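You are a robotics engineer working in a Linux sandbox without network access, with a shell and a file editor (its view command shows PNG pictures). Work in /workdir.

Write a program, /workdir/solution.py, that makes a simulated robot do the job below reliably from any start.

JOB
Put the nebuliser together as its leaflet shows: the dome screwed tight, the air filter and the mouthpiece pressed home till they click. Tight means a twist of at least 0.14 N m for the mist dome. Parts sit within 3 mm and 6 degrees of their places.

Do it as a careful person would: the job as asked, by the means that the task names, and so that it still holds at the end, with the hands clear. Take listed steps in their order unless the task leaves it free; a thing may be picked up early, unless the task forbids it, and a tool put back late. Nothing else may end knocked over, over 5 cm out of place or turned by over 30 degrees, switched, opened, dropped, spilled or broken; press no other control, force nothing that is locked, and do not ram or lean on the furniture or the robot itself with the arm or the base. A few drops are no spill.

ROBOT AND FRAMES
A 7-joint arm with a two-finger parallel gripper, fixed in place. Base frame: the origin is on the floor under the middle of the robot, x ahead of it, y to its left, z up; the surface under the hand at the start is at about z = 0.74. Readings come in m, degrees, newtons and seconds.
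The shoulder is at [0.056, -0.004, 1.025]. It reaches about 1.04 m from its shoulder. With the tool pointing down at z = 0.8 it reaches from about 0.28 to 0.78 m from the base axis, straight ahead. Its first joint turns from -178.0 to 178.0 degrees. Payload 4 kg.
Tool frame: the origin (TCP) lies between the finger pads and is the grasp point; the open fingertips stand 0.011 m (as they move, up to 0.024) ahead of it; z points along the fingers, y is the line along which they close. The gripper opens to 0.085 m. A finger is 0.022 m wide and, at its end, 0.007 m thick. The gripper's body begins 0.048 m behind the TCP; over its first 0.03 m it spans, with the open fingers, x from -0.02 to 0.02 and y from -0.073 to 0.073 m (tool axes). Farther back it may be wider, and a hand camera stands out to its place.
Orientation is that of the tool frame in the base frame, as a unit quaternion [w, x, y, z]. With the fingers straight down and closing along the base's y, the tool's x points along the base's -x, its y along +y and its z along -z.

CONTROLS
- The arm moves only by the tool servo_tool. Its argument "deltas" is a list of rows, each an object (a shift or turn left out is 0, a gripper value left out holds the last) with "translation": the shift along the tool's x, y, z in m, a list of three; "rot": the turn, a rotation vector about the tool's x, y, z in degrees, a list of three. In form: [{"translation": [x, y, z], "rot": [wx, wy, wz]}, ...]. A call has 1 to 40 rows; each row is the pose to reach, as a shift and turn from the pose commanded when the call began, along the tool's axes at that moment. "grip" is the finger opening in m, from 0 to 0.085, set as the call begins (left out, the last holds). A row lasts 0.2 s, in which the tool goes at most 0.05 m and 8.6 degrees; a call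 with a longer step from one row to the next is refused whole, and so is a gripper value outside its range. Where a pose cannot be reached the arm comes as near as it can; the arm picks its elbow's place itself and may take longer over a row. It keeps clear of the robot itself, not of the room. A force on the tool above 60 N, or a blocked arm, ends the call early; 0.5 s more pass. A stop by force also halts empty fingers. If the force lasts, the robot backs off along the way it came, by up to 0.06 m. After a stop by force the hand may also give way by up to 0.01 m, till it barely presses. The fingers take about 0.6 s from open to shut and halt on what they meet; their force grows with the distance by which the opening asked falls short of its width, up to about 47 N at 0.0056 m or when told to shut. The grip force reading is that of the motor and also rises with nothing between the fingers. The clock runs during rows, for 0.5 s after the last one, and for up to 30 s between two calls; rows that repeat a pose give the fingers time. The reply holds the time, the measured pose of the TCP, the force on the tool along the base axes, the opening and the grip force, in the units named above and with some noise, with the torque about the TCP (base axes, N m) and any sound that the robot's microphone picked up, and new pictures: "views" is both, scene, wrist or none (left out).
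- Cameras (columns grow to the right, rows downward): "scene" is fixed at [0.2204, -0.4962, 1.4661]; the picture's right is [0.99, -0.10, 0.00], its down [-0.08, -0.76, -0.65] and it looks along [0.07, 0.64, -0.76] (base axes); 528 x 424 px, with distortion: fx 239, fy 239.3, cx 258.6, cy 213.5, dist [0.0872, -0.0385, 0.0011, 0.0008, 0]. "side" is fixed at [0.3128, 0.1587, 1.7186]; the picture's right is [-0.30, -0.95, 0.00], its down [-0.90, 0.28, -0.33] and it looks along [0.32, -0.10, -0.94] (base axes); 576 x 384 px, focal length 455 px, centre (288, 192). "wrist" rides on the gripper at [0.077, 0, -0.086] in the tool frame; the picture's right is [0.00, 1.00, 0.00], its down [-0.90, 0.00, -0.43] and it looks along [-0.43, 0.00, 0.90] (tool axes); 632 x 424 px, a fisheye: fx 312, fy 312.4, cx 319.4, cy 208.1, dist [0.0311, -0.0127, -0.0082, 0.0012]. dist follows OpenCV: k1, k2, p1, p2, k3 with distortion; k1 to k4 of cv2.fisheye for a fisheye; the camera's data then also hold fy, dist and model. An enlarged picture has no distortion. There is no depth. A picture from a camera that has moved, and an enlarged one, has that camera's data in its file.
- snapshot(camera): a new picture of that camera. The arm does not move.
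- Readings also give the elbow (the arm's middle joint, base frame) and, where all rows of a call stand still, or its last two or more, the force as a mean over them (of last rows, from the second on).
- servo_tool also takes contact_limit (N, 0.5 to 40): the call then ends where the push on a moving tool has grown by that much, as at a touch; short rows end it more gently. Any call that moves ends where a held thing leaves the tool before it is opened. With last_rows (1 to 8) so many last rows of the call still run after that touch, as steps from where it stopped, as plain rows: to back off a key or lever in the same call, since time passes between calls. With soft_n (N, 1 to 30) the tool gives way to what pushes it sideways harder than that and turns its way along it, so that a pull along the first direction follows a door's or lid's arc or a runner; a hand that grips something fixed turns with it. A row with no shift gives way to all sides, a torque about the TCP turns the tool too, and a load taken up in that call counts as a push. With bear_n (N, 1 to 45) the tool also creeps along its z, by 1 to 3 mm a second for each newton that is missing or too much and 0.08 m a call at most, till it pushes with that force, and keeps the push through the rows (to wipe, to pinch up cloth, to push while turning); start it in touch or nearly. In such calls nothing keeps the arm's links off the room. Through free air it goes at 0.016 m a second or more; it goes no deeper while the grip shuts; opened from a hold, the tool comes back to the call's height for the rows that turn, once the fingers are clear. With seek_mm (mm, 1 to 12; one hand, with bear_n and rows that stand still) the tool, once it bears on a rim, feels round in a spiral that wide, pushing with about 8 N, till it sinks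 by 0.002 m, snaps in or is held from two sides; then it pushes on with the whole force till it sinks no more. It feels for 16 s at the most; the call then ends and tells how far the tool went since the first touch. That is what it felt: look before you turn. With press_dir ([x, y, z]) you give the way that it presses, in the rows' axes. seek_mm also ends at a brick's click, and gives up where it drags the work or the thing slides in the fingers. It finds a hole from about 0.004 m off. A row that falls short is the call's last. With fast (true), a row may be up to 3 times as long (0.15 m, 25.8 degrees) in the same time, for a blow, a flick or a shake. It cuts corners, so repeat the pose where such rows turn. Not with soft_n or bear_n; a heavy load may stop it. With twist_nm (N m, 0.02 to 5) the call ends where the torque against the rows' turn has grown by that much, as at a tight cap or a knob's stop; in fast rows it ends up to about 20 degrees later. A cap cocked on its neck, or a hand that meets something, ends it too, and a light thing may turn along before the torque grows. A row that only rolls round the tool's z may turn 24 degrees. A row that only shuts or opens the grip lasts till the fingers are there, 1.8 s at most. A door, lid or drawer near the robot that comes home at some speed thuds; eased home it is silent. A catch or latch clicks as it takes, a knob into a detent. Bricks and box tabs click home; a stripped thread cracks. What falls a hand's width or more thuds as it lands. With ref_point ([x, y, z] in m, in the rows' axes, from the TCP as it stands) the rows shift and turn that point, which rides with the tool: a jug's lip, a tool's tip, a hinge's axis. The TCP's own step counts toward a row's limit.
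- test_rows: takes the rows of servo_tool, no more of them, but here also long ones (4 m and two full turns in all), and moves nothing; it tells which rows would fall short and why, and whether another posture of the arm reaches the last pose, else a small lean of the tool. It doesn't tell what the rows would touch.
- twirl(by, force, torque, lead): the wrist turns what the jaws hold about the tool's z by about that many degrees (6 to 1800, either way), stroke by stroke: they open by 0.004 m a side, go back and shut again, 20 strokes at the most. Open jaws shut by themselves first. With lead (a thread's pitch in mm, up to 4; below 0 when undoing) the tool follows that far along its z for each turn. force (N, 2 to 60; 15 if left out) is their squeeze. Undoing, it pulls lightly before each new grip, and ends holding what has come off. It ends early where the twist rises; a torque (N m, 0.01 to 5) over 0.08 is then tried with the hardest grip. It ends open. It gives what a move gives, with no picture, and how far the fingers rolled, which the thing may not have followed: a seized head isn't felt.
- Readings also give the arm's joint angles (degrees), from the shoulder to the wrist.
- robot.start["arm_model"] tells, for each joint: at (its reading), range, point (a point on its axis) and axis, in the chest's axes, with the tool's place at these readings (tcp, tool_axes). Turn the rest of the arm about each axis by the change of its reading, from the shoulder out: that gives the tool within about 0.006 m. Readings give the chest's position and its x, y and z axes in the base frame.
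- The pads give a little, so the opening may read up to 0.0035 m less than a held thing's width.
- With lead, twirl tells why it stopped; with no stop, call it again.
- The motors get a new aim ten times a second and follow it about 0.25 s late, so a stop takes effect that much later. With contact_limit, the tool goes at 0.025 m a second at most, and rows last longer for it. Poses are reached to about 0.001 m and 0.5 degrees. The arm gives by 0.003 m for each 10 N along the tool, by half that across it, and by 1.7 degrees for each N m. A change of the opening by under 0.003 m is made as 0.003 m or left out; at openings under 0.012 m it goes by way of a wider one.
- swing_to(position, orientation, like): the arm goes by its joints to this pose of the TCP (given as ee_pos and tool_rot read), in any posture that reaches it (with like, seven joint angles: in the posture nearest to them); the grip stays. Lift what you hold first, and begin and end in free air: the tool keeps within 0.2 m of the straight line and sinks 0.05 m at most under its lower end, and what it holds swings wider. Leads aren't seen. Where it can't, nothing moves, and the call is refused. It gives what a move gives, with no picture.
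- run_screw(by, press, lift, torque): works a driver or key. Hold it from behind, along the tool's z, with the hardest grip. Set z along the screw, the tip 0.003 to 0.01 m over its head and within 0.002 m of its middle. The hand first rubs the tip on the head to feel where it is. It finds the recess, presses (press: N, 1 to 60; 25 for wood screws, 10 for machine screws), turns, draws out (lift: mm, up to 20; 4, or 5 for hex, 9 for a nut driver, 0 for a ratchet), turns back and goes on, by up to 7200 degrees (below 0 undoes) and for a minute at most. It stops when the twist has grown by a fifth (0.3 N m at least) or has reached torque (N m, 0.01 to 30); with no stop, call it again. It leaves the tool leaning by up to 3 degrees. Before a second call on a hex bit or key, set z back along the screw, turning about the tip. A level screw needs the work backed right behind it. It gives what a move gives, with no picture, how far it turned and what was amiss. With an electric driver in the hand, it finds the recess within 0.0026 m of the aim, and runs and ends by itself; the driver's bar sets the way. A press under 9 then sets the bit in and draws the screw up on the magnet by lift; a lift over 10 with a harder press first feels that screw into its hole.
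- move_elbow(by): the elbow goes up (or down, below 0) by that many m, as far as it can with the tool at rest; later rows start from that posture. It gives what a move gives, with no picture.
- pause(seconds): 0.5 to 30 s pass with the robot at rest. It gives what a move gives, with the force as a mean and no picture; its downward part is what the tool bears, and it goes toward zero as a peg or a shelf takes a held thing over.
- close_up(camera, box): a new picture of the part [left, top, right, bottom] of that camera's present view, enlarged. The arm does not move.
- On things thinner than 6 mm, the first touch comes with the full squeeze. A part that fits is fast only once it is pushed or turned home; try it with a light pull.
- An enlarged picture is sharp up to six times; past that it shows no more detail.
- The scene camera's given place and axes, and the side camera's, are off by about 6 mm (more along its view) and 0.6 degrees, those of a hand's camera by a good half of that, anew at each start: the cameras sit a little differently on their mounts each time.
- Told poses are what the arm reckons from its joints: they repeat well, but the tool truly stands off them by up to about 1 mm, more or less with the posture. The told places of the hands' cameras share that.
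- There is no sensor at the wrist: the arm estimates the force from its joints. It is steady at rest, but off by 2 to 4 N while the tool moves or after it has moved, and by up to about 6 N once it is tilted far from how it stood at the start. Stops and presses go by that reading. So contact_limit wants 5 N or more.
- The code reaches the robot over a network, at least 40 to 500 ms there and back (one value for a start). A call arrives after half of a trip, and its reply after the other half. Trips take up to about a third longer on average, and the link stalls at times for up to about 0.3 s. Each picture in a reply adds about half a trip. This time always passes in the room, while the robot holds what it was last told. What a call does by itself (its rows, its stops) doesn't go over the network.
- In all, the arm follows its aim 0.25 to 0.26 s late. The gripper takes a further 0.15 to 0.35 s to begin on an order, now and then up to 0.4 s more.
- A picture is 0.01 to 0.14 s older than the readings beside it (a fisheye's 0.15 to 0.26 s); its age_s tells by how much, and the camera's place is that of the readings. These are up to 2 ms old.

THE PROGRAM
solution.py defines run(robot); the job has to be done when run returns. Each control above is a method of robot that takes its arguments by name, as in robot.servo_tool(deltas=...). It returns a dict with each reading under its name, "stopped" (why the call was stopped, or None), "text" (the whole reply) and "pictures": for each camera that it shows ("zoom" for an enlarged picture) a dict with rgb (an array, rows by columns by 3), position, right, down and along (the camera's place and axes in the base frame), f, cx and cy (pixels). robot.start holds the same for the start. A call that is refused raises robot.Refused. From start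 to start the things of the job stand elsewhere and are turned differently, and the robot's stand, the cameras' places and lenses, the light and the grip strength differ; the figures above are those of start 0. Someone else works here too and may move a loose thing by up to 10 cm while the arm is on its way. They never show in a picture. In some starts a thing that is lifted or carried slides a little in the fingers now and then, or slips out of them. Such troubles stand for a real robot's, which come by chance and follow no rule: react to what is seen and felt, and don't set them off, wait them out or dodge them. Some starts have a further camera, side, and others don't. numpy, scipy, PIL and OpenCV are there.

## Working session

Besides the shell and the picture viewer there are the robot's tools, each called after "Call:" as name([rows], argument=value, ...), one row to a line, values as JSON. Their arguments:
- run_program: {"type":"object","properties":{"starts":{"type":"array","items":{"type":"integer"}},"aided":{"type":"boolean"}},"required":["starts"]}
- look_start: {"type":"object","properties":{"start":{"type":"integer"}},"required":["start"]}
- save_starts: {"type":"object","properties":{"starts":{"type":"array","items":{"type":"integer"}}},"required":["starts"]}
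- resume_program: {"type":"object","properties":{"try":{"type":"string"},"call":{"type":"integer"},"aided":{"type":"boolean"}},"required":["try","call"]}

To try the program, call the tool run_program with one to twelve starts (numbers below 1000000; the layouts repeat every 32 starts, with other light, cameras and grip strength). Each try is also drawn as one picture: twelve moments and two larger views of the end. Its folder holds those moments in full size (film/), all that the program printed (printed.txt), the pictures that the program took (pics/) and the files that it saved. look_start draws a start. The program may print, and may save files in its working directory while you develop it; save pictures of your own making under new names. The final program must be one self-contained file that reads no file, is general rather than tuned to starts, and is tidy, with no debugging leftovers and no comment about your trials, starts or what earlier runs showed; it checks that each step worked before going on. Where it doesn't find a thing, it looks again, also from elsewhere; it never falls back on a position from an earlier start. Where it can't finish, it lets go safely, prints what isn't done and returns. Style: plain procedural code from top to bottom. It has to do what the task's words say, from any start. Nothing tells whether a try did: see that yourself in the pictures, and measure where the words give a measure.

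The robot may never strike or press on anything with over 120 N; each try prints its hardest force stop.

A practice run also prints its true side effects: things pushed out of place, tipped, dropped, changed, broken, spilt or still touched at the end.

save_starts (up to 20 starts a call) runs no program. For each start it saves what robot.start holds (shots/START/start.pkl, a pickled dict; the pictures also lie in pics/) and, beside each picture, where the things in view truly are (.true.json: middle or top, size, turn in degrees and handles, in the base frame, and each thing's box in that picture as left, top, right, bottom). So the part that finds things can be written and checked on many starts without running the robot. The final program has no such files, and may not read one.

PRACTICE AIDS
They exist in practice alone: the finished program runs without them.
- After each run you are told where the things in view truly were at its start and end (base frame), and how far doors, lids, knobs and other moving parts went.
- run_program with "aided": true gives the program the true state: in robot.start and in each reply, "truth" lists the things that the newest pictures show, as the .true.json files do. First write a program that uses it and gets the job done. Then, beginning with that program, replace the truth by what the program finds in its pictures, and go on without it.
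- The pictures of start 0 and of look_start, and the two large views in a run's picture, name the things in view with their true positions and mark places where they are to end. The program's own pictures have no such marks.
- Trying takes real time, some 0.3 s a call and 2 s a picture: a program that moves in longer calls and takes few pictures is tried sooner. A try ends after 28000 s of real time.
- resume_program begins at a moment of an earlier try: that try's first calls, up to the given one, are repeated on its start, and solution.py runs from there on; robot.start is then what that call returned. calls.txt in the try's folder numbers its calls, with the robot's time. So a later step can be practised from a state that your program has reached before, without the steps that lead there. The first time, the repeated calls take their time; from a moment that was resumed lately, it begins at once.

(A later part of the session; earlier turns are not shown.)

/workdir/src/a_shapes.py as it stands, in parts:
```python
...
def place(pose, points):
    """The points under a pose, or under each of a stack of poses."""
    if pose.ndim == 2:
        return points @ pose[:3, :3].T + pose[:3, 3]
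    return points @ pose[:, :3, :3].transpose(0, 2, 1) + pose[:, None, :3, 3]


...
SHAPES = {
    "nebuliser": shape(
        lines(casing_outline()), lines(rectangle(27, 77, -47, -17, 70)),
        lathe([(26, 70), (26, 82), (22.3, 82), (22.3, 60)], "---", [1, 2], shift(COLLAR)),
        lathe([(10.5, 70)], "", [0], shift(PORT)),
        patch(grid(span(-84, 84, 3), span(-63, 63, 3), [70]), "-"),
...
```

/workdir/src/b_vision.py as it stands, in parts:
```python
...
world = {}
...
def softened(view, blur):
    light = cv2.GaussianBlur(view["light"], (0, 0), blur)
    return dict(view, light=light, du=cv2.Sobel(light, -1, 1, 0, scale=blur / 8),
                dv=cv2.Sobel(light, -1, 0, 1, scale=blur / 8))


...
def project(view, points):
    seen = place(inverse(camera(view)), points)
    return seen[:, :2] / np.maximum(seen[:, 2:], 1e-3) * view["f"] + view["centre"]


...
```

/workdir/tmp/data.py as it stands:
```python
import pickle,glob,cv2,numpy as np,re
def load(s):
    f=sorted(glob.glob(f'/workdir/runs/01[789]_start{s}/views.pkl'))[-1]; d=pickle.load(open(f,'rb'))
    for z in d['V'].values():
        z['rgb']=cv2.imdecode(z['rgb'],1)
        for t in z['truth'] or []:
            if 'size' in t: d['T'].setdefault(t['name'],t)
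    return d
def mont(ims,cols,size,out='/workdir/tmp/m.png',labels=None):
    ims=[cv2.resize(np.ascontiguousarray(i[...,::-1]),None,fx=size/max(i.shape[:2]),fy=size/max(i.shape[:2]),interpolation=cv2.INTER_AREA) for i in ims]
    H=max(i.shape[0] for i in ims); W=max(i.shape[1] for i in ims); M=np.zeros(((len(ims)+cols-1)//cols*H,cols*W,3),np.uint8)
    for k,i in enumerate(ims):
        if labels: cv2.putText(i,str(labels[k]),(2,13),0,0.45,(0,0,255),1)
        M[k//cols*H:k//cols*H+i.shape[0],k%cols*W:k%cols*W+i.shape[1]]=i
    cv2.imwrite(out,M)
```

```bash
cd /workdir; cat src/d_arm.py src/e_job.py src/z_dev.py
```

```text
# ---------------------------------------------------------------- the arm

HOME = shift((0.43, 0, 1.08)) @ turn(Y * -20) @ DOWN
HOME_JOINTS = [0, 0, 0, 100, 0, 60, 0]


def note(reply):
    """Keep what a reply tells about the arm."""
    tool = shift(reply["ee_pos"])
    tool[:3, :3] = Rotation.from_quat(np.roll(reply["tool_rot"], -1)).as_matrix()
    world.update(tool=tool, opening=reply["width"], elbow=reply["elbow"])
    return reply


def rows_to(tools):
    steps = inverse(world["tool"]) @ np.array(tools)
    return [{"translation": step[:3, 3].tolist(), "rot": turn_of(step).tolist()} for step in steps]


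def between(start, end, step):
    """Poses on the straight way from start to end, the end included."""
    move, twist = end[:3, 3] - start[:3, 3], turn_of(inverse(start) @ end)
    count = int(max(np.linalg.norm(move) / step, np.linalg.norm(twist) / 7)) + 1
    return [shift(move * share) @ start @ turn(twist * share) for share in np.arange(1, count + 1) / count]


def follow(robot, path, step=0.035, **options):
    """Move through the poses of a path and come to rest. Tells why it stopped short, if it did."""
    tools = [tool for start, end in zip([world["tool"], *path], path) for tool in between(start, end, step)]
    while tools:
        count = 16 if len(tools) > 19 else 19
        batch, tools = tools[:count], tools[count:]
        batch += [] if tools else batch[-1:] * 3
        batch = between(world["tool"], batch[0], 0.045)[:-1] + batch
        reply = note(robot.servo_tool(deltas=rows_to(batch), **options))
        if reply["stopped"]:
            return reply["stopped"]
    return None


def in_reach(robot, path):
    picked = np.linspace(0, len(path) - 1, min(len(path), 40)).round().astype(int)
    return "would fall short" not in robot.test_rows(deltas=rows_to(np.array(path)[picked]))


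def travel(robot, end, load=np.zeros((0, 3))):
    """Go to a pose by way of free air, keeping the elbow up. True if the tool got there."""
    path = route(world["tool"], end, world["opening"], load)
    for leg in np.array_split(path[1:-1], len(path) // 16 + 1):
        if follow(robot, leg):
            return False
        sag = arm_at(world["tool"])[1][2] - world["elbow"][2]
        if sag > 0.06:
            note(robot.move_elbow(by=min(sag - 0.01, 0.3)))
    return not follow(robot, [end]) and np.linalg.norm(end[:3, 3] - world["tool"][:3, 3]) < 6 * MM


def creep(robot, end, limit):
    """Go straight to a pose, slowly at the last, unless the tool touches something first."""
    gone = np.linalg.norm(end[:3, 3] - world["tool"][:3, 3])
    near = shift((world["tool"][:3, 3] - end[:3, 3]) * min(14 * MM / gone, 1)) @ end
    return follow(robot, between(world["tool"], near, 5 * MM) + between(near, end, 1.5 * MM), contact_limit=limit)


def set_fingers(robot, opening):
    note(robot.servo_tool(deltas=[{}], grip=float(np.clip(opening, 0, 0.085))))
    return note(robot.servo_tool(deltas=[{}, {}]))["width"]


def swing_home(robot):
    """Rise, then take the posture that all plans start from."""
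    above = world["tool"].copy()
    above[2, 3] = max(above[2, 3], 1.12)
    follow(robot, [above])
    orientation = np.roll(Rotation.from_matrix(HOME[:3, :3]).as_quat(), 1)
    note(robot.swing_to(position=HOME[:3, 3].tolist(), orientation=orientation.tolist(), like=HOME_JOINTS))


def close_up(robot, box):
    picture = robot.close_up(camera="wrist", box=[int(edge) for edge in box])["pictures"]["zoom"]
    view = make_view(picture, world["tool"][:3, 3], world["opening"])
    world["tool"] = view["tool"]
    return view


def look_at(robot, spot, radius):
    """A close-up that shows everything within radius of a spot."""
    lens = world["lens"]
    seen = place(inverse(world["tool"] @ world["mount"]), spot)
    pixel = (lens["cx"], lens["cy"]) + lens["f"] * np.radians(angle(seen, Z)) * unit(seen[:2])
    half = np.clip(lens["f"] * radius / np.linalg.norm(seen), 53, 180)
    pixel = np.clip(pixel, half, np.array(lens["rgb"].shape[1::-1]) - half)
    return close_up(robot, [*(pixel - half), *(pixel + half)])


# ---------------------------------------------------------------- finding things

SURVEYS = [[(x, y, 20) for x, y in ((0.43, 0), (0.43, -0.28), (0.63, -0.28), (0.63, 0), (0.63, 0.28), (0.43, 0.28))],
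           [(x, y, 10) for x, y in ((0.42, 0.3), (0.62, 0.3), (0.69, 0.1), (0.69, -0.1), (0.62, -0.3),
                                    (0.42, -0.3), (0.42, -0.1), (0.42, 0.1))]]


def overhead(x, y, tilt, height=1.08):
    return shift((x, y, height)) @ turn(Y * -tilt) @ DOWN


def middle_of(name, pose):
    return place(pose, SHAPES[name]["middle"])


def set_pose(name, pose):
    """Record where a thing is; what is fitted to the nebuliser goes along with it."""
    if SHAPES[name]["round"] and abs(pose[2, 2]) < 0.99:
        up = pose[2, :3]
        pose = pose @ turn(Z * np.degrees(np.arctan2(up[1], up[0])))
    world["poses"][name] = pose
    if name == "nebuliser":
        world["poses"].update({part: seat_of(part) for part in world["fitted"]})


def get_ready(robot):
    """Calibrate the hand camera on the fingers and find the leaflet, which stands in the way."""
    world.update(poses={}, fitted=[], held=None, mount=MOUNT, lens=robot.start["pictures"]["wrist"])
    note(robot.start)
    swing_home(robot)
    follow(robot, [overhead(0.43, 0, 62)], grip=0.085)
    back_of_table = close_up(robot, [150, 0, 490, 340])
    follow(robot, [HOME, overhead(0.66, 0.15, 38, 1.06)])
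    pads = [close_up(robot, [130, 220, 260, 390]), close_up(robot, [380, 220, 510, 390])]
    set_fingers(robot, 0.04)
    calibrate(pads + [close_up(robot, [220, 180, 420, 380])])
    set_fingers(robot, 0.085)
    set_pose("leaflet", search_leaflet(back_of_table)[1])


def survey(robot, stations):
    """Pictures of the whole table from above."""
    views = []
    for station in stations:
        if views or "heights" not in world:
            follow(robot, [overhead(*station)])
        else:
            travel(robot, overhead(*station))
        views.append(close_up(robot, [195, 0, 445, 250]))
    light = np.concatenate([view["light"][::8, ::8].reshape(-1, 3) for view in views])
    world["grey"] = np.median(light[light[:, 1] > np.median(light[:, 1])], 0)
    world["plain"] = plain_table(views)
    return views


def sightings(views, name):
    """The likeliest few places of a thing in survey views, as (score, pose), best first."""
    found = []
    for view in views:
        lens = camera(view)
        ray = lens[:3, :3] @ np.r_[(np.array(view["light"].shape[1::-1]) / 2 - view["centre"]) / view["f"], 1]
        found += search([view], name, lens[:3, 3] + ray * (TABLE - lens[2, 3]) / ray[2], 0.2, TABLE, False)
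        if name != "nebuliser" and "nebuliser" in world["poses"] and "surveyed" in world:
            found += search([view], name, world["poses"]["nebuliser"][:3, 3], 0.1, TABLE + 0.07, False)
    apart = []
    for rating, pose in best_first(found):
        if all(np.linalg.norm(middle_of(name, pose) - middle_of(name, other)) > 0.04 for _, other in apart):
            apart.append((rating, pose))
    return [(rating, pose) for rating, pose in apart[:3] if rating > 0.3]


def floor_under(name, pose):
    """The height of the table or of the nebuliser's top if the thing rests there, else None."""
    lowest = place(pose, SHAPES[name]["hull"])[:, 2].min()
    return next((floor for floor in (TABLE, TABLE + 0.07) if abs(lowest - floor) < 3 * MM), None)


def inspect(robot, name, pose):
    """Look from two sides where a thing should be, and record its pose if it is there."""
    thing, spot, views = SHAPES[name], middle_of(name, pose), []
    if name == "nebuliser":
        spot = spot + Z * 0.03
    world["poses"][name] = pose
    map_heights()
    load = load_of(*world["held"][:2]) if world["held"] else np.zeros((0, 3))
    for _ in range(2):
        for tool in viewpoints(spot, views):
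            if in_reach(robot, route(world["tool"], tool, world["opening"], load)) and travel(robot, tool, load):
                views.append(look_at(robot, spot, thing["size"] + 0.03))
                break
    if not views:
        return False
    floor = floor_under(name, pose)
    found = search(views, name, spot, 0.04, floor or TABLE)
    if name != "nebuliser":
        loose = fit(views, thing, pose, (5, 5, 5, 10, 10, 10), 4 * MM)
        found.append((score(views, name, loose) - 0.05, loose))
    rating, pose = best_first(found)[0]
    if rating < 0.45:
        del world["poses"][name]
        return False
    set_pose(name, pose)
    if name != "nebuliser" and spot[2] > TABLE + 0.06:
        refit_nebuliser(views)
    return True


def refit_nebuliser(views):
    """Correct the nebuliser's pose from views that show it. False if they do not."""
    pose = fit(views, SHAPES["nebuliser"], world["poses"]["nebuliser"], (3, 3, 1.5, 0.2, 0.2, 3), 5 * MM)
    seen = score(views, "nebuliser", pose) > 0.3
    if seen:
        set_pose("nebuliser", pose)
    return seen


def find_all(robot, stations):
    """Survey the table for all loose things; doubtful sightings get a closer look."""
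    views = survey(robot, stations)
    names = [name for name in SHAPES if name not in ["leaflet", *world["fitted"]]
             and not (world["held"] and name == world["held"][0])]
    doubtful = {}
    for name in names:
        world["poses"].pop(name, None)
    for name in names:
        found = sightings(views, name)
        if found:
            set_pose(name, found[0][1])
        if found and found[0][0] < 0.7:
            doubtful[name] = found
    world["surveyed"] = True
    for name, found in doubtful.items():
        any(inspect(robot, name, pose) for _, pose in found)


def locate(robot, name):
    """Look where a thing was last seen, then over the whole table, then so from elsewhere."""
    for stations in SURVEYS + [None]:
        if name in world["poses"] and inspect(robot, name, world["poses"][name]):
            return True
        if stations:
            find_all(robot, stations)
    return False


# ---------------------------------------------------------------- the job

# In the leaflet's order. For each part: where its foot comes on the nebuliser, how high
# above that foot the fingers must stay, how far short of its seat it stops under a light
# touch, and how much less than its width the fingers are told.
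PARTS = {
    "air filter": {"seat": PORT + Z * 56 * MM, "rim": 14 * MM, "short": 6 * MM, "squeeze": 8 * MM},
    "medicine cup": {"seat": COLLAR + Z * 56 * MM, "rim": 28 * MM, "short": 3 * MM, "squeeze": 3 * MM},
    "mist baffle": {"seat": COLLAR + Z * 89 * MM, "rim": 9 * MM, "short": 3 * MM, "squeeze": 8 * MM},
    "mist dome": {"seat": COLLAR + Z * 71 * MM, "rim": 10 * MM, "short": 9 * MM, "squeeze": 6 * MM},
    "mouthpiece": {"seat": COLLAR + Z * 136 * MM, "rim": 2 * MM, "short": 12 * MM, "squeeze": 8 * MM},
}
CLICKING = ("air filter", "mouthpiece")
LOOSE = ("medicine cup", "mist baffle")


def seat_of(name):
    return world["poses"]["nebuliser"] @ shift(PARTS[name]["seat"])


def off_seat(name):
    """How far a part is from its seat: sideways, upward, and in degrees."""
    offset = inverse(seat_of(name)) @ world["poses"][name]
    twist = angle(offset[:3, 2], Z) if SHAPES[name]["round"] else np.linalg.norm(turn_of(offset))
    moved = middle_of(name, offset) - SHAPES[name]["middle"]
    return np.linalg.norm(moved[:2]), moved[2], twist


def aims_for(name):
    """Where to bring a part: its seat, else upright on the table, else on its side there."""
    seat = seat_of(name)
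    poses = np.array([seat @ turn(Z * heading) for heading in range(0, 360, 15 if SHAPES[name]["round"] else 360)])
    yield {"poses": poses, "costs": np.zeros(len(poses)), "floor": seat[2, 3] + PARTS[name]["rim"],
           "steepest": 23, "home": True}
    yield from table_aims(name)


def table_aims(name):
    for up in SHAPES[name]["rests"]:
        aim = table_aim(name, up)
        if up[2] > -0.9 and len(aim["poses"]):
            yield aim


def choose_move(robot, name, aims):
    """The best grasp that serves the first aim that can be served, as (grasp, width, gap)."""
    pose = world["poses"][name]
    map_heights(name)
    for aim in aims:
        tried = []
        for _, grasp, width, end in moves(name, pose, aim):
            tool, back = pose @ grasp, way_back(name, grasp, width)
            if any(np.abs(tool - a).max() + np.abs(end @ grasp - b).max() < 0.4 for a, b in tried):
                continue
            tried.append((tool, end @ grasp))
            gap = GAPS[min(tightness(tool[None], width, back)[0], 1)]
            path = [*route(world["tool"], tool @ shift(-Z * back), width + 2 * gap),
                    *route(tool, end @ grasp, width, load_of(name, grasp))]
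            if in_reach(robot, path):
                return grasp, width, gap
            if len(tried) > 10:
                break
    return None


def reach_for(robot, name, grasp, width, gap):
    """Bring the open fingers round a part, after a last look at it from just before them."""
    thing, pose = SHAPES[name], world["poses"][name]
    back = shift(-Z * way_back(name, grasp, width))
    map_heights()
    set_fingers(robot, width + 2 * gap)
    if not travel(robot, pose @ grasp @ back):
        return False
    view = look_at(robot, middle_of(name, pose), thing["size"] + 0.01)
    lean = 1e-4 if abs(pose[2, 2]) > 0.9999 else 1.5
    pose = fit([view], thing, pose, (2, 2, 1, lean, lean, 2), floor=floor_under(name, pose))
    if agreement(view, thing, pose) < 0.4:
        return False
    world["poses"][name] = pose
    follow(robot, [pose @ grasp @ back])
    for _ in range(2):
        creep(robot, pose @ grasp, 8)
        if np.linalg.norm((pose @ grasp - world["tool"])[:3, 3]) < 2 * MM:
            return True
    follow(robot, [pose @ grasp @ back])
    return False


def let_go(robot, name, grasp, width, gap):
    set_fingers(robot, width + 2 * gap)
    world["held"] = None
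    world["poses"][name] = world["tool"] @ inverse(grasp)
    away = world["tool"] @ shift(-Z * way_back(name, grasp, width))
    follow(robot, [away], 0.015)


def holding(width):
    return width - 6 * MM < world["opening"] < width + 3 * MM


def pick_up(robot, name, grasp, width, gap):
    """Gives "held", "missed", or "fast" for a part that does not come with a light pull."""
    if not reach_for(robot, name, grasp, width, gap):
        return "missed"
    set_fingers(robot, width - PARTS[name]["squeeze"])
    if not holding(width):
        let_go(robot, name, grasp, width, gap)
        return "missed"
    start = world["tool"]
    if follow(robot, [shift(Z * 16 * MM) @ start], 2 * MM, contact_limit=8) and holding(width):
        follow(robot, [start], 2 * MM)
        let_go(robot, name, grasp, width, gap)
        return "fast"
    world["held"] = (name, grasp, width, gap, world["poses"].pop(name))
    return "held"


def see_in_hand(view, name, grasp):
    """The grasp as the picture shows it, or None if the part is not between the fingers."""
    thing, tool = SHAPES[name], view["tool"]
    moves_in_pads = grid(span(-14, 14, 1), [0], span(-8, 20, 1)) * MM @ tool[:3, :3].T
    pad = shift(Z * (fingertips(view["opening"]) - 12 * MM))
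    found = []
    for lean in (0, -10, 10, -20, 20, -35, 35):
        pose = tool @ pad @ turn(Y * lean) @ inverse(pad) @ inverse(grasp)
        slid = shift(moves_in_pads[votes_for(view, thing, pose, moves_in_pads).argmax()]) @ pose
        for start in [pose, slid][abs(lean) > 0:]:
            fitted = fit([view], thing, start, (2, 0.3, 2, 0.5, 3, 0.5), 2 * MM, axes=tool[:3, :3])
            found.append((agreement(view, thing, fitted) + 0.05 * (start is pose), fitted))
    rating, pose = best_first(found)[0]
    return inverse(pose) @ tool if rating > 0.35 else None


def choose_end(robot, name, grasp, width, aims):
    """For the part as it is held, the best pose at the first aim that can be served."""
    for aim in aims:
        tool = aim["poses"][0] @ grasp
        if tilt_of(tool) > aim["steepest"] + 6 or place(tool, fingers(width, 0))[:, 2].min() < aim["floor"] - MM:
            continue
        for _, _, end, gap in placings(name, aim, [(0, grasp)], width)[:8]:
            if in_reach(robot, route(world["tool"], end @ grasp, width, load_of(name, grasp))):
                return end, gap, aim["home"]
    return None


def press_home(robot, name, grasp):
    """Push straight down, harder step by step, till the part clicks. Then ease off."""
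    start = world["tool"][2, 3]
    rest = note(robot.pause(seconds=0.5))["mean force"][2]
    asked, clicked, force = 0, False, 0
    while not clicked and force < 46 and asked < 0.06:
        rows = rows_to([shift(-Z * share * 3 * MM) @ world["tool"] for share in (0.5, 1, 1, 1)])
        reply = note(robot.servo_tool(deltas=rows))
        asked += 3 * MM
        clicked, force = "snap" in reply["text"], reply["ft_force"][2] - rest
    follow(robot, [shift(Z * max(asked - start + world["tool"][2, 3], 0)) @ world["tool"]], 5 * MM)
    return clicked


def deliver(robot, aims_of):
    """Carry the held part to the first aim that can be served, put it there and let go."""
    name, grasp, width, gap, origin = world["held"]
    thing = SHAPES[name]
    for attempt in range(7):
        map_heights()
        choice = choose_end(robot, name, grasp, width, aims_of(name) if attempt < 4 else table_aims(name))
        end, gap, home = choice or (origin, gap, False)
        load = load_of(name, grasp)
        travel(robot, raised([end @ grasp], width, load)[0], load)
        spot = (place(end, thing["middle"]) + place(world["tool"] @ inverse(grasp), thing["middle"])) / 2
        view = look_at(robot, spot, 0.09 if home else 0.06)
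        seen = see_in_hand(view, name, grasp) if holding(width) else None
        if seen is None:
            break
        slid = np.linalg.norm(turn_of(inverse(grasp) @ seen)) > 5 or np.abs(seen - grasp)[:3, 3].max() > 5 * MM
        grasp = seen
        world["held"] = (name, grasp, width, gap, origin)
        if slid:
            continue
        if home:
            before = world["poses"]["nebuliser"]
            world["poses"][name] = view["tool"] @ inverse(grasp)
            unmoved = refit_nebuliser([view])
            del world["poses"][name]
            if not unmoved:
                aims_of = aims_of if locate(robot, "nebuliser") else table_aims
                continue
            end = world["poses"]["nebuliser"] @ inverse(before) @ end
        tool = end @ grasp
        follow(robot, [shift(Z * (world["tool"] - tool)[2, 3]) @ tool])
        short = PARTS[name]["short"] if home else 3 * MM
        for _ in range(2):
            creep(robot, shift(-Z * 2 * MM) @ tool, 6)
            if world["tool"][2, 3] < tool[2, 3] + short:
                break
        else:
            follow(robot, [shift(Z * 0.03) @ world["tool"]], 0.01)
            continue
        clicked = home and name in CLICKING and press_home(robot, name, grasp)
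        let_go(robot, name, grasp, width, gap)
        return clicked
    world["held"] = None
    return False


def screw_dome(robot):
    """Screw the dome down from where it rests on the collar. True once it is tight."""
    name, width = "mist dome", 58.6 * MM
    world["poses"][name] = seat_of(name) @ shift(Z * off_seat(name)[1])
    spins = np.array([shift(Z * 0.04) @ turn(Z * spin) @ DOWN for spin in range(0, 360, 15)])
    grasp = spins[awkwardness(world["poses"][name] @ spins).argmin()]
    if not reach_for(robot, name, grasp, width, 6 * MM):
        return False
    reply = note(robot.twirl(by=1000, force=15, torque=0.2, lead=3))
    tight = False
    if "twist" in reply["text"]:
        set_fingers(robot, width - 8 * MM)
        twists = []
        for _ in range(14):
            twists.append(note(robot.servo_tool(deltas=[{"rot": [0, 0, 1]}] * 3))["moment"][2])
            print("twist", twists[-1], turn_of(world["tool"] @ DOWN)[2])
        tight = True
    let_go(robot, name, inverse(seat_of(name)) @ world["tool"], width, 6 * MM)
    return tight


def fit_part(robot, name):
    """Bring one part to its seat, by way of the table where one grasp will not do."""
    fast = False
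    for _ in range(12):
        if not locate(robot, name):
            return False
        aside, above, twist = off_seat(name)
        if aside < 3 * MM and abs(above) < 3 * MM and twist < 6 and (fast or name in LOOSE):
            return True
        if name == "mist dome" and aside < 5 * MM and above < 10 * MM and twist < 6:
            fast = screw_dome(robot)
            continue
        move = choose_move(robot, name, aims_for(name))
        if move is None:
            return False
        outcome = pick_up(robot, name, *move)
        fast = deliver(robot, aims_for) if outcome == "held" else outcome == "fast"
    return False


def run(robot):
    get_ready(robot)
    find_all(robot, SURVEYS[0])
    if locate(robot, "nebuliser"):
        for name in PARTS:
            if not fit_part(robot, name):
                break
            world["fitted"].append(name)
    map_heights()
    travel(robot, HOME)
    missing = [name for name in PARTS if name not in world["fitted"]]
    print("Not done: " + ", ".join(missing) if missing else "The nebuliser is assembled.")


# ================= DEV WRAPPER =================
import time as _t, pickle as _pk
np.set_printoptions(suppress=True, precision=1, linewidth=200)
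_N = {"n": 0, "depth": 0, "truth": None}
def _p(*a): print("  " * _N["depth"] + " ".join(str(x) for x in a))
def _fmt(v):
    if isinstance(v, np.ndarray) and v.shape == (4, 4):
        return f"<{v[:3,3]*1000} z{np.round(v[:3,2],2).tolist()} x{np.round(v[:3,0],2).tolist()}>"
    if isinstance(v, (tuple, list)): return "(" + ",".join(_fmt(x) for x in v[:5]) + ")"
    if isinstance(v, (float, np.floating)): return f"{v:.4f}"
    if isinstance(v, (str, bool, int, np.bool_)) or v is None: return str(v)
    return "."
def _wrap(fn):
    f = globals()[fn]
    def g(*a, **k):
        t = _t.process_time(); _p(">", fn, *[x for x in a if isinstance(x, str)]); _N["depth"] += 1
        try: r = f(*a, **k)
        finally: _N["depth"] -= 1
        _p("<", fn, _fmt(r), f"{_t.process_time()-t:.0f}s"); return r
    globals()[fn] = g
for _f in "get_ready find_all inspect choose_move reach_for pick_up choose_end press_home deliver screw_dome fit_part see_in_hand off_seat refit_nebuliser".split(): _wrap(_f)
_agreement = agreement
_mv = make_view
def make_view(picture, *a): return dict(_mv(picture, *a), raw=np.log(picture["rgb"].astype(np.float32) + 8))
def _save(view, thing, pose, tag):
    im = np.clip(np.exp(view["light"]) - 8, 0, 255).astype(np.uint8).copy()
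    pts = outline(thing, pose, camera(view)[:3, 3])[0]; sh = in_sight(view, thing, pts)
    for u, s in zip(project(view, pts).clip(-999, 9999), sh):
        cv2.circle(im, (int(u[0] * 16), int(u[1] * 16)), 16, (255, 0, 0) if s else (0, 0, 255), -1, cv2.LINE_AA, 4)
    _pk.dump(dict(rgb=cv2.imencode(".png", np.round(np.exp(view.get("raw", view["light"])) - 8).clip(0, 255).astype(np.uint8))[1], world={k: world[k] for k in ("mount", "grey", "poses")}, pose=pose, prior=_N.get("prior"), **{k: view[k] for k in ("tool", "opening", "f", "centre")}), open(f"v{_N['n']+1:03d}.pkl", "wb"))
    _N["n"] += 1; cv2.imwrite(f"d{_N['n']:03d}_{tag.replace(' ','_')}.jpg", im[..., ::-1])
def agreement(view, thing, pose):
    import sys
    r = _agreement(view, thing, pose); who = sys._getframe(1).f_code.co_name
    if who in ("reach_for",): _save(view, thing, pose, who); _p(who, f"agree {r:.2f} pic {_N['n']}", _fmt(pose))
    return r
_see = see_in_hand
def see_in_hand(view, name, grasp):
    _N["prior"] = grasp; r = _see(view, name, grasp); g = grasp if r is None else r
    _save(view, SHAPES[name], view["tool"] @ inverse(g), "hand")
    d = inverse(g) @ grasp
    _p("hand", f"agree {_agreement(view, SHAPES[name], view['tool'] @ inverse(g)):.2f} pic {_N['n']} moved", (place(inverse(g), SHAPES[name]['middle']) - place(inverse(grasp), SHAPES[name]['middle'])) * 1000, turn_of(d)); return r
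_search = search
def search(views, name, centre, radius, floor, thorough=True):
    r = _search(views, name, centre, radius, floor, thorough)
    if thorough: _N["views"] = views; _p("search", f"{r[0][0]:.2f}")
    return r
_inspect = inspect
def inspect(robot, name, pose):
    r = _inspect(robot, name, pose); pose = world["poses"].get(name, pose)
    for v in _N["views"]: _save(v, SHAPES[name], pose, name)
    _p("seen", name, f"{score(_N['views'], name, pose):.2f} pic {_N['n']}", _fmt(pose), "mid", middle_of(name, pose) * 1000); return r
class _R:
    def __init__(s, r): s.r = r; s.start = r.start; s.Refused = r.Refused; s.n = 0
    def __getattr__(s, k):
        def f(**a):
            r = getattr(s.r, k)(**a); s.n += 1
            if k == "test_rows":
                if "would fall short" in r: _p("! test", str(r["would fall short"])[:160])
            elif "ee_pos" in r and (r.get("stopped") or "heard" in r["text"] or "contact_limit" in a or "short" in r["text"] or k != "servo_tool" or abs(r["ft_force"][2]) > 9) and k != "close_up":
                _p("!", s.n, k, r["ee_pos"], "F", r["ft_force"], "w", r["width"], "q", [round(q) for q in r["joint angles"]], str(r.get("stopped"))[:70], [l for l in r["text"].split("\n") if "heard" in l or "short" in l])
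            return r
        return f
_run = run
def run(robot):
    _run(_R(robot))
```

View /workdir/start0/pics/000_scene.png

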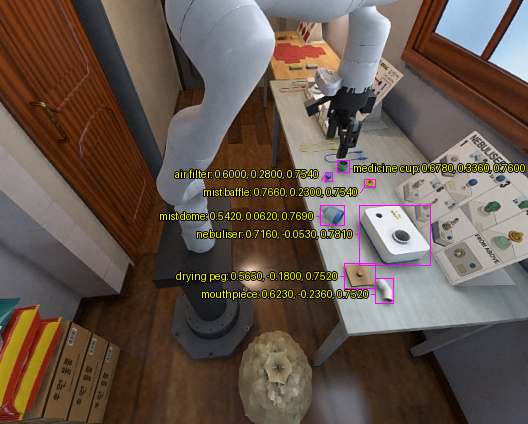

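```bash
cd /workdir; ls runs | tail -5; ls runs/022_start2; cat tmp/vlib.py; cat tmp/t9.py; cat tmp/mont.py; grep -v "^ *> " runs/022_start2/printed.txt | cut -c1-220 | tail -70
```

```text
019_start30
019_start31
020_start2
021_start2
022_start2
calls.txt
d001_nebuliser.jpg
d002_nebuliser.jpg
d003_air_filter.jpg
d004_air_filter.jpg
d005_reach_for.jpg
d006_hand.jpg
d007_air_filter.jpg
d008_air_filter.jpg
d009_medicine_cup.jpg
d010_medicine_cup.jpg
d011_reach_for.jpg
d012_hand.jpg
d013_medicine_cup.jpg
d014_medicine_cup.jpg
d015_mist_baffle.jpg
d016_mist_baffle.jpg
d017_reach_for.jpg
d018_hand.jpg
d019_mist_baffle.jpg
d020_mist_baffle.jpg
d021_mist_dome.jpg
d022_mist_dome.jpg
d023_reach_for.jpg
d024_hand.jpg
d025_hand.jpg
d026_mist_dome.jpg
d027_mist_dome.jpg
d028_reach_for.jpg
d029_hand.jpg
d030_mist_dome.jpg
d031_mist_dome.jpg
d032_mist_dome.jpg
d033_mist_dome.jpg
d034_mist_dome.jpg
d035_mist_dome.jpg
film
film.png
pics
printed.txt
solution.py
v001.pkl
v002.pkl
v003.pkl
v004.pkl
v005.pkl
v006.pkl
v007.pkl
v008.pkl
v009.pkl
v010.pkl
v011.pkl
v012.pkl
v013.pkl
v014.pkl
v015.pkl
v016.pkl
v017.pkl
v018.pkl
v019.pkl
v020.pkl
v021.pkl
v022.pkl
v023.pkl
v024.pkl
v025.pkl
v026.pkl
v027.pkl
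v028.pkl
v029.pkl
v030.pkl
v031.pkl
v032.pkl
v033.pkl
v034.pkl
v035.pkl
import sys,time
from data import *
exec(''.join(open(f).read() for f in sorted(glob.glob('/workdir/src/[a-e]_*.py'))))
np.set_printoptions(suppress=True,precision=2,linewidth=220)
NAME={'peg':'drying peg','leaflet':'nebuliser leaflet'}
def mv(z):
    v=make_view(z,z['tp'],z['width']); v['rgb']=z['rgb']; return v
def setup(s,cal=True):
    d=load(s); V={k:mv(z) for k,z in d['V'].items()}
    world.clear(); world.update(mount=MOUNT,table=.74,poses={})
    L=np.concatenate([V[f's{i}']['light'][::8,::8].reshape(-1,3) for i in range(6)]); world['grey']=np.median(L[L[:,1]>np.median(L[:,1])],0)
    world['mount']=pickle.load(open('/workdir/tmp/mounts.pkl','rb'))[s]
    return V,d['T']
def draw(v,thing,pose,im=None,col=(255,0,0)):
    im=v['rgb'].copy() if im is None else im
    for u in project(v,outline(thing,pose,camera(v)[:3,3])[0]).clip(-999,9999): cv2.circle(im,(int(u[0]*16),int(u[1]*16)),18,col,-1,cv2.LINE_AA,4)
    return im
from vlib import *
cv2.setNumThreads(1)
for s in map(int,sys.argv[1:]):
    V,T=setup(s); world['poses']=pickle.load(open(f'poses{s}.pkl','rb')); world['plain']=plain_table([V[f's{i}'] for i in range(6)]); world['fitted']=[]
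    b=world['poses']['mist baffle']; world['poses']['mist baffle']=resting(SHAPES['mist baffle'],Z,0,np.array(T['mist baffle']['centre']),TABLE)
    line=f'{s:2d}'; t0=time.time()
    for name in PARTS:
        set_pose(name,world['poses'][name]); line+=f' |{name[-3:]}'
        for k in range(4):
            map_heights(name); pose=world['poses'][name]
            for n,aim in enumerate(aims_for(name)):
                M=moves(name,pose,aim)
                if M: break
            if not M: line+=' NONE'; break
            c,g,w,e=M[0]; lv=tightness((pose@g)[None],w,way_back(name,g,w))[0]
            line+=f' {"HSLL"[n]}{c:.1f}(w{w*1000:.0f} {tilt_of(pose@g):.0f}/{tilt_of(e@g):.0f}{"t"*lv})'; set_pose(name,e)
            if aim['home']: break
        world['poses'][name]=seat_of(name)
    print(line,f'{time.time()-t0:.0f}s',flush=True)
import sys,cv2,numpy as np
# usage: mont.py out cols size [rot] files...
out=sys.argv[1]; cols=int(sys.argv[2]); size=int(sys.argv[3]); fs=sys.argv[4:]
rot=False
if fs[0]=='rot': rot=True; fs=fs[1:]
ims=[]
for f in fs:
    i=cv2.imread(f)
    if rot: i=i[::-1,::-1].copy()
    s=size/max(i.shape[:2]); i=cv2.resize(i,None,fx=s,fy=s,interpolation=cv2.INTER_AREA if s<1 else cv2.INTER_CUBIC)
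    cv2.putText(i,'/'.join(f.split('/')[-3::2])[-26:],(2,12),0,0.4,(0,0,255),1)
    ims.append(i)
H=max(i.shape[0] for i in ims); W=max(i.shape[1] for i in ims)
rows=(len(ims)+cols-1)//cols
M=np.zeros((rows*H,cols*W,3),np.uint8)
for k,i in enumerate(ims): M[k//cols*H:k//cols*H+i.shape[0],k%cols*W:k%cols*W+i.shape[1]]=i
cv2.imwrite(out,M)
    ! 132 servo_tool [0.5071, 0.2242, 0.7912] F [1.8, -0.7, 0.1] w 0.0127 q [42, 45, 25, 95, -25, 46, -6] None []
  < pick_up held 0s
    < choose_end (<[537.8 -54.9 829. ] z[-0.0, -0.0, 1.0] x[0.75, -0.67, -0.0]>,0.0080,True) 0s
    < see_in_hand <[ 0.7 -0.  35.4] z[-0.01, -0.0, -1.0] x[1.0, -0.0, -0.01]> 0s
    hand agree 0.87 pic 18 moved [-0.5 -0.1  0.3] [ 0.1  0.6 -0. ]
    < refit_nebuliser True 0s
    ! 139 servo_tool [0.5398, -0.0557, 0.8644] F [1.2, 0.0, 5.6] w 0.0127 q [17, 39, 39, 95, -28, 57, -10] None []
  < deliver False 0s
    search 0.00
    < refit_nebuliser True 0s
  < inspect True 1s
  seen mist baffle 0.68 pic 20 <[538.9 -55.  829.6] z[-0.01, -0.01, 1.0] x[0.75, -0.67, 0.0]> mid [538.8 -55.1 843.7]
  < off_seat (0.0013,0.0007,0.1535) 0s
< fit_part True 4s
    search 0.66
  < inspect True 2s
  seen mist dome 0.66 pic 22 <[ 611.5 -323.4  768.8] z[0.68, 0.73, 0.0] x[-0.0, -0.0, 1.0]> mid [ 639.3 -293.3  769. ]
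  < off_seat (0.2591,-0.0819,90.0697) 0s
  < choose_move (<[ 8.2 -2.2 21.7] z[-0.79, 0.21, -0.57] x[-0.55, 0.15, 0.82]>,0.0586,0.0080) 2s
      reach_for agree 0.79 pic 23 <[ 611.7 -323.9  769.1] z[0.67, 0.74, -0.01] x[0.0, 0.0, 1.0]>
      ! 167 servo_tool [0.626, -0.3017, 0.7839] F [0.5, -2.1, 0.5] w 0.0748 q [4, 70, 38, 58, 3, 64, 56] None []
      ! 168 servo_tool [0.6245, -0.3058, 0.7769] F [0.3, -1.6, 1.0] w 0.0748 q [3, 70, 38, 58, 3, 63, 55] None []
    < reach_for True 0s
    ! 171 servo_tool [0.6248, -0.306, 0.7923] F [-0.5, -2.2, -1.3] w 0.058 q [4, 69, 38, 58, 4, 64, 56] None []
  < pick_up held 0s
    < choose_end (<[480. 100. 740.] z[-0.0, 0.0, 1.0] x[-0.26, 0.97, -0.0]>,0.0080,False) 0s
    ! 174 move_elbow [0.5558, -0.109, 0.9146] F [-0.1, -3.0, -0.9] w 0.058 q [28, 47, 30, 84, 24, 68, -37] None []
    < see_in_hand <[11.2 -3.  26.6] z[-0.69, 0.18, -0.7] x[-0.68, 0.18, 0.71]> 0s
    hand agree 0.59 pic 24 moved [-2.3 -0.   2.3] [-0.1  9.5 -0.1]
    < choose_end (<[480. 100. 740.] z[-0.0, 0.0, 1.0] x[-0.26, 0.97, -0.0]>,0.0080,False) 0s
    < see_in_hand <[11.1 -3.  26. ] z[-0.7, 0.18, -0.69] x[-0.67, 0.18, 0.72]> 0s
    hand agree 0.68 pic 25 moved [ 0.3  0.  -0.3] [-0.1 -0.4 -0.1]
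    ! 183 servo_tool [0.4803, 0.1118, 0.7677] F [-0.5, -1.7, 0.7] w 0.058 q [63, 66, 44, 88, -1, 62, -121] stopped in row 14: the force on the tool changed by as much as was ask []
  < deliver False 1s
    search 0.86
  < inspect True 2s
  seen mist dome 0.86 pic 27 <[480.5 107.5 740.2] z[0.0, -0.0, 1.0] x[1.0, -0.0, -0.0]> mid [480.5 107.5 781.1]
  < off_seat (0.1723,-0.0713,0.3396) 0s
  < choose_move (<[ 0.   0.  39.2] z[0.0, 0.0, -1.0] x[1.0, 0.0, 0.0]>,0.0586,0.0080) 3s
      reach_for agree 0.84 pic 28 <[480.9 106.7 740. ] z[0.0, -0.0, 1.0] x[1.0, -0.0, -0.0]>
      ! 203 servo_tool [0.4813, 0.1062, 0.7894] F [1.4, 0.5, 0.8] w 0.0751 q [16, 38, 3, 108, -3, 35, -11] None []
      ! 204 servo_tool [0.4812, 0.1064, 0.7793] F [1.0, -1.0, 0.9] w 0.0751 q [16, 39, 3, 109, -4, 32, -11] None []
    < reach_for True 0s
    ! 207 servo_tool [0.4812, 0.1068, 0.7963] F [1.6, -0.6, -0.6] w 0.0576 q [16, 37, 3, 108, -3, 35, -11] None []
  < pick_up held 0s
    < choose_end (<[537.6 -55.2 810.9] z[-0.0, -0.01, 1.0] x[0.74, -0.67, -0.0]>,0.0040,True) 0s
    < see_in_hand <[-1.3 -0.  38.6] z[0.01, -0.0, -1.0] x[1.0, 0.0, 0.01]> 1s
    hand agree 0.77 pic 29 moved [ 1.3  0.  -0.6] [ 0.2 -0.5  0. ]
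    < refit_nebuliser True 0s
    ! 213 servo_tool [0.5373, -0.0542, 0.8563] F [0.9, -0.5, -0.2] w 0.0576 q [3, 35, 15, 96, -11, 50, -26] None []
    ! 214 servo_tool [0.5373, -0.0542, 0.8563] F [0.9, -0.6, 0.9] w 0.0576 q [3, 35, 15, 96, -11, 50, -26] stopped in row 3: the force on the tool changed by as much as was aske []
  < deliver False 1s
    search 0.06
  < inspect False 2s
  seen mist dome 0.36 pic 31 <[538.5 -56.  817.7] z[-0.0, -0.01, 1.0] x[0.74, -0.67, -0.0]> mid [538.4 -56.2 858.6]
      ! 243 move_elbow [0.3669, -0.2878, 0.8746] F [1.5, 1.2, 1.3] w 0.0665 q [78, -38, 147, 124, -50, 35, 90] None []
      search 0.02
    < inspect False 2s
    seen mist dome 0.00 pic 33 <[ 482.  -271.6  740. ] z[0.0, -0.0, 1.0] x[1.0, -0.0, -0.0]> mid [ 482.  -271.6  781. ]
  < find_all None 35s
    ! 255 servo_tool [0.4416, 0.2982, 1.0793] F [1.5, -1.2, -0.4] w 0.0665 q [175, -40, 92, 81, 50, 93, -77] None ['out of reach, approached as far as the arm can: row 1 (row 1: joint 1 at its end (1 is at the shoulder);
      ! 271 move_elbow [0.4285, 0.0004, 1.0185] F [1.1, 0.9, -0.1] w 0.0665 q [72, -17, 72, 121, 4, 43, -2] None []
      ! 273 move_elbow [0.4353, -0.1188, 0.9436] F [1.2, 0.7, 1.1] w 0.0665 q [91, -26, 135, 126, -43, 41, 76] None []
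      search 0.31
    < inspect False 2s
    seen mist dome 0.18 pic 35 <[537.1 -58.6 810. ] z[0.0, -0.0, 1.0] x[1.0, -0.0, -0.0]> mid [537.1 -58.6 851. ]
  < find_all None 46s
< fit_part False 94s
! 282 move_elbow [0.4303, -0.0005, 1.0799] F [1.3, -0.4, 0.8] w 0.0665 q [75, -17, 58, 111, 23, 60, -24] None []
Not done: mist dome, mouthpiece
```

```bash
cd /workdir; R=runs/022_start2; python tmp/mont.py tmp/m.png 3 520 $R/d021_mist_dome.jpg $R/d024_hand.jpg $R/d026_mist_dome.jpg $R/d029_hand.jpg $R/d030_mist_dome.jpg $R/d031_mist_dome.jpg; cat tmp/data.py
```

```text
import pickle,glob,cv2,numpy as np,re
def load(s):
    f=sorted(glob.glob(f'/workdir/runs/01[789]_start{s}/views.pkl'))[-1]; d=pickle.load(open(f,'rb'))
    for z in d['V'].values():
        z['rgb']=cv2.imdecode(z['rgb'],1)
        for t in z['truth'] or []:
            if 'size' in t: d['T'].setdefault(t['name'],t)
    return d
def mont(ims,cols,size,out='/workdir/tmp/m.png',labels=None):
    ims=[cv2.resize(np.ascontiguousarray(i[...,::-1]),None,fx=size/max(i.shape[:2]),fy=size/max(i.shape[:2]),interpolation=cv2.INTER_AREA) for i in ims]
    H=max(i.shape[0] for i in ims); W=max(i.shape[1] for i in ims); M=np.zeros(((len(ims)+cols-1)//cols*H,cols*W,3),np.uint8)
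    for k,i in enumerate(ims):
        if labels: cv2.putText(i,str(labels[k]),(2,13),0,0.45,(0,0,255),1)
        M[k//cols*H:k//cols*H+i.shape[0],k%cols*W:k%cols*W+i.shape[1]]=i
    cv2.imwrite(out,M)
```

View /workdir/tmp/m.png

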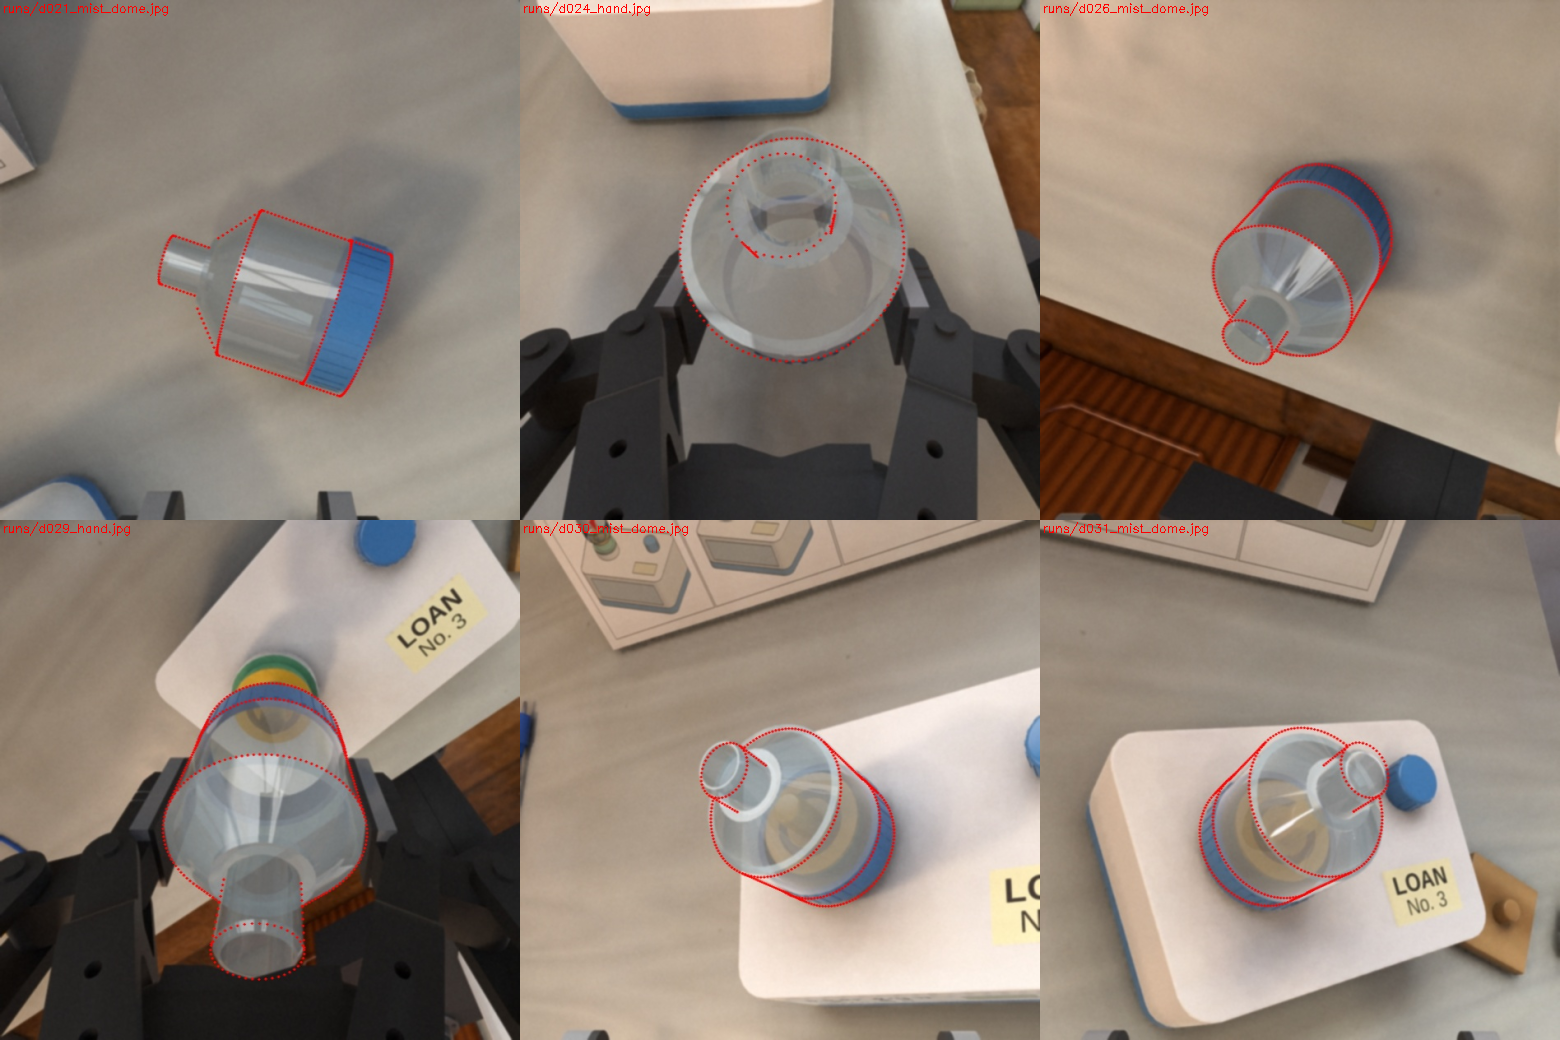

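```bash
cd /workdir/tmp; cat > rv.py <<'E'
from vlib import *
def rv(run,n):
    d=pickle.load(open(f'/workdir/runs/{run}/v{n:03d}.pkl','rb')); rgb=cv2.imdecode(d['rgb'],1)
    world.update(d['world']); world['fitted']=[]
    v=softened({"light":np.log(rgb.astype(np.float32)+8),**{k:d[k] for k in("tool","opening","f","centre")}},1); v['rgb']=rgb
    return v,d['pose'],d['prior']
def crop(v,thing,pose,im,pad=20):
    u=project(v,place(pose,thing['hull'])); c=(u.min(0)+u.max(0))/2; h=int(np.ptp(u,axis=0).max()/2+pad)
    M=np.float32([[300/h,0,300-c[0]*300/h],[0,300/h,300-c[1]*300/h]]); return cv2.warpAffine(im,M,(600,600),flags=cv2.INTER_CUBIC)
E
cat > t11.py <<'E'
from rv import *
ims=[]
for n in (21,24,26,29,30,31):
    v,p,_=rv('022_start2',n); ims.append(crop(v,SHAPES['mist dome'],p,v['rgb']))
mont(ims,3,520)
E
python t11.py
```

```text
(no output)
```

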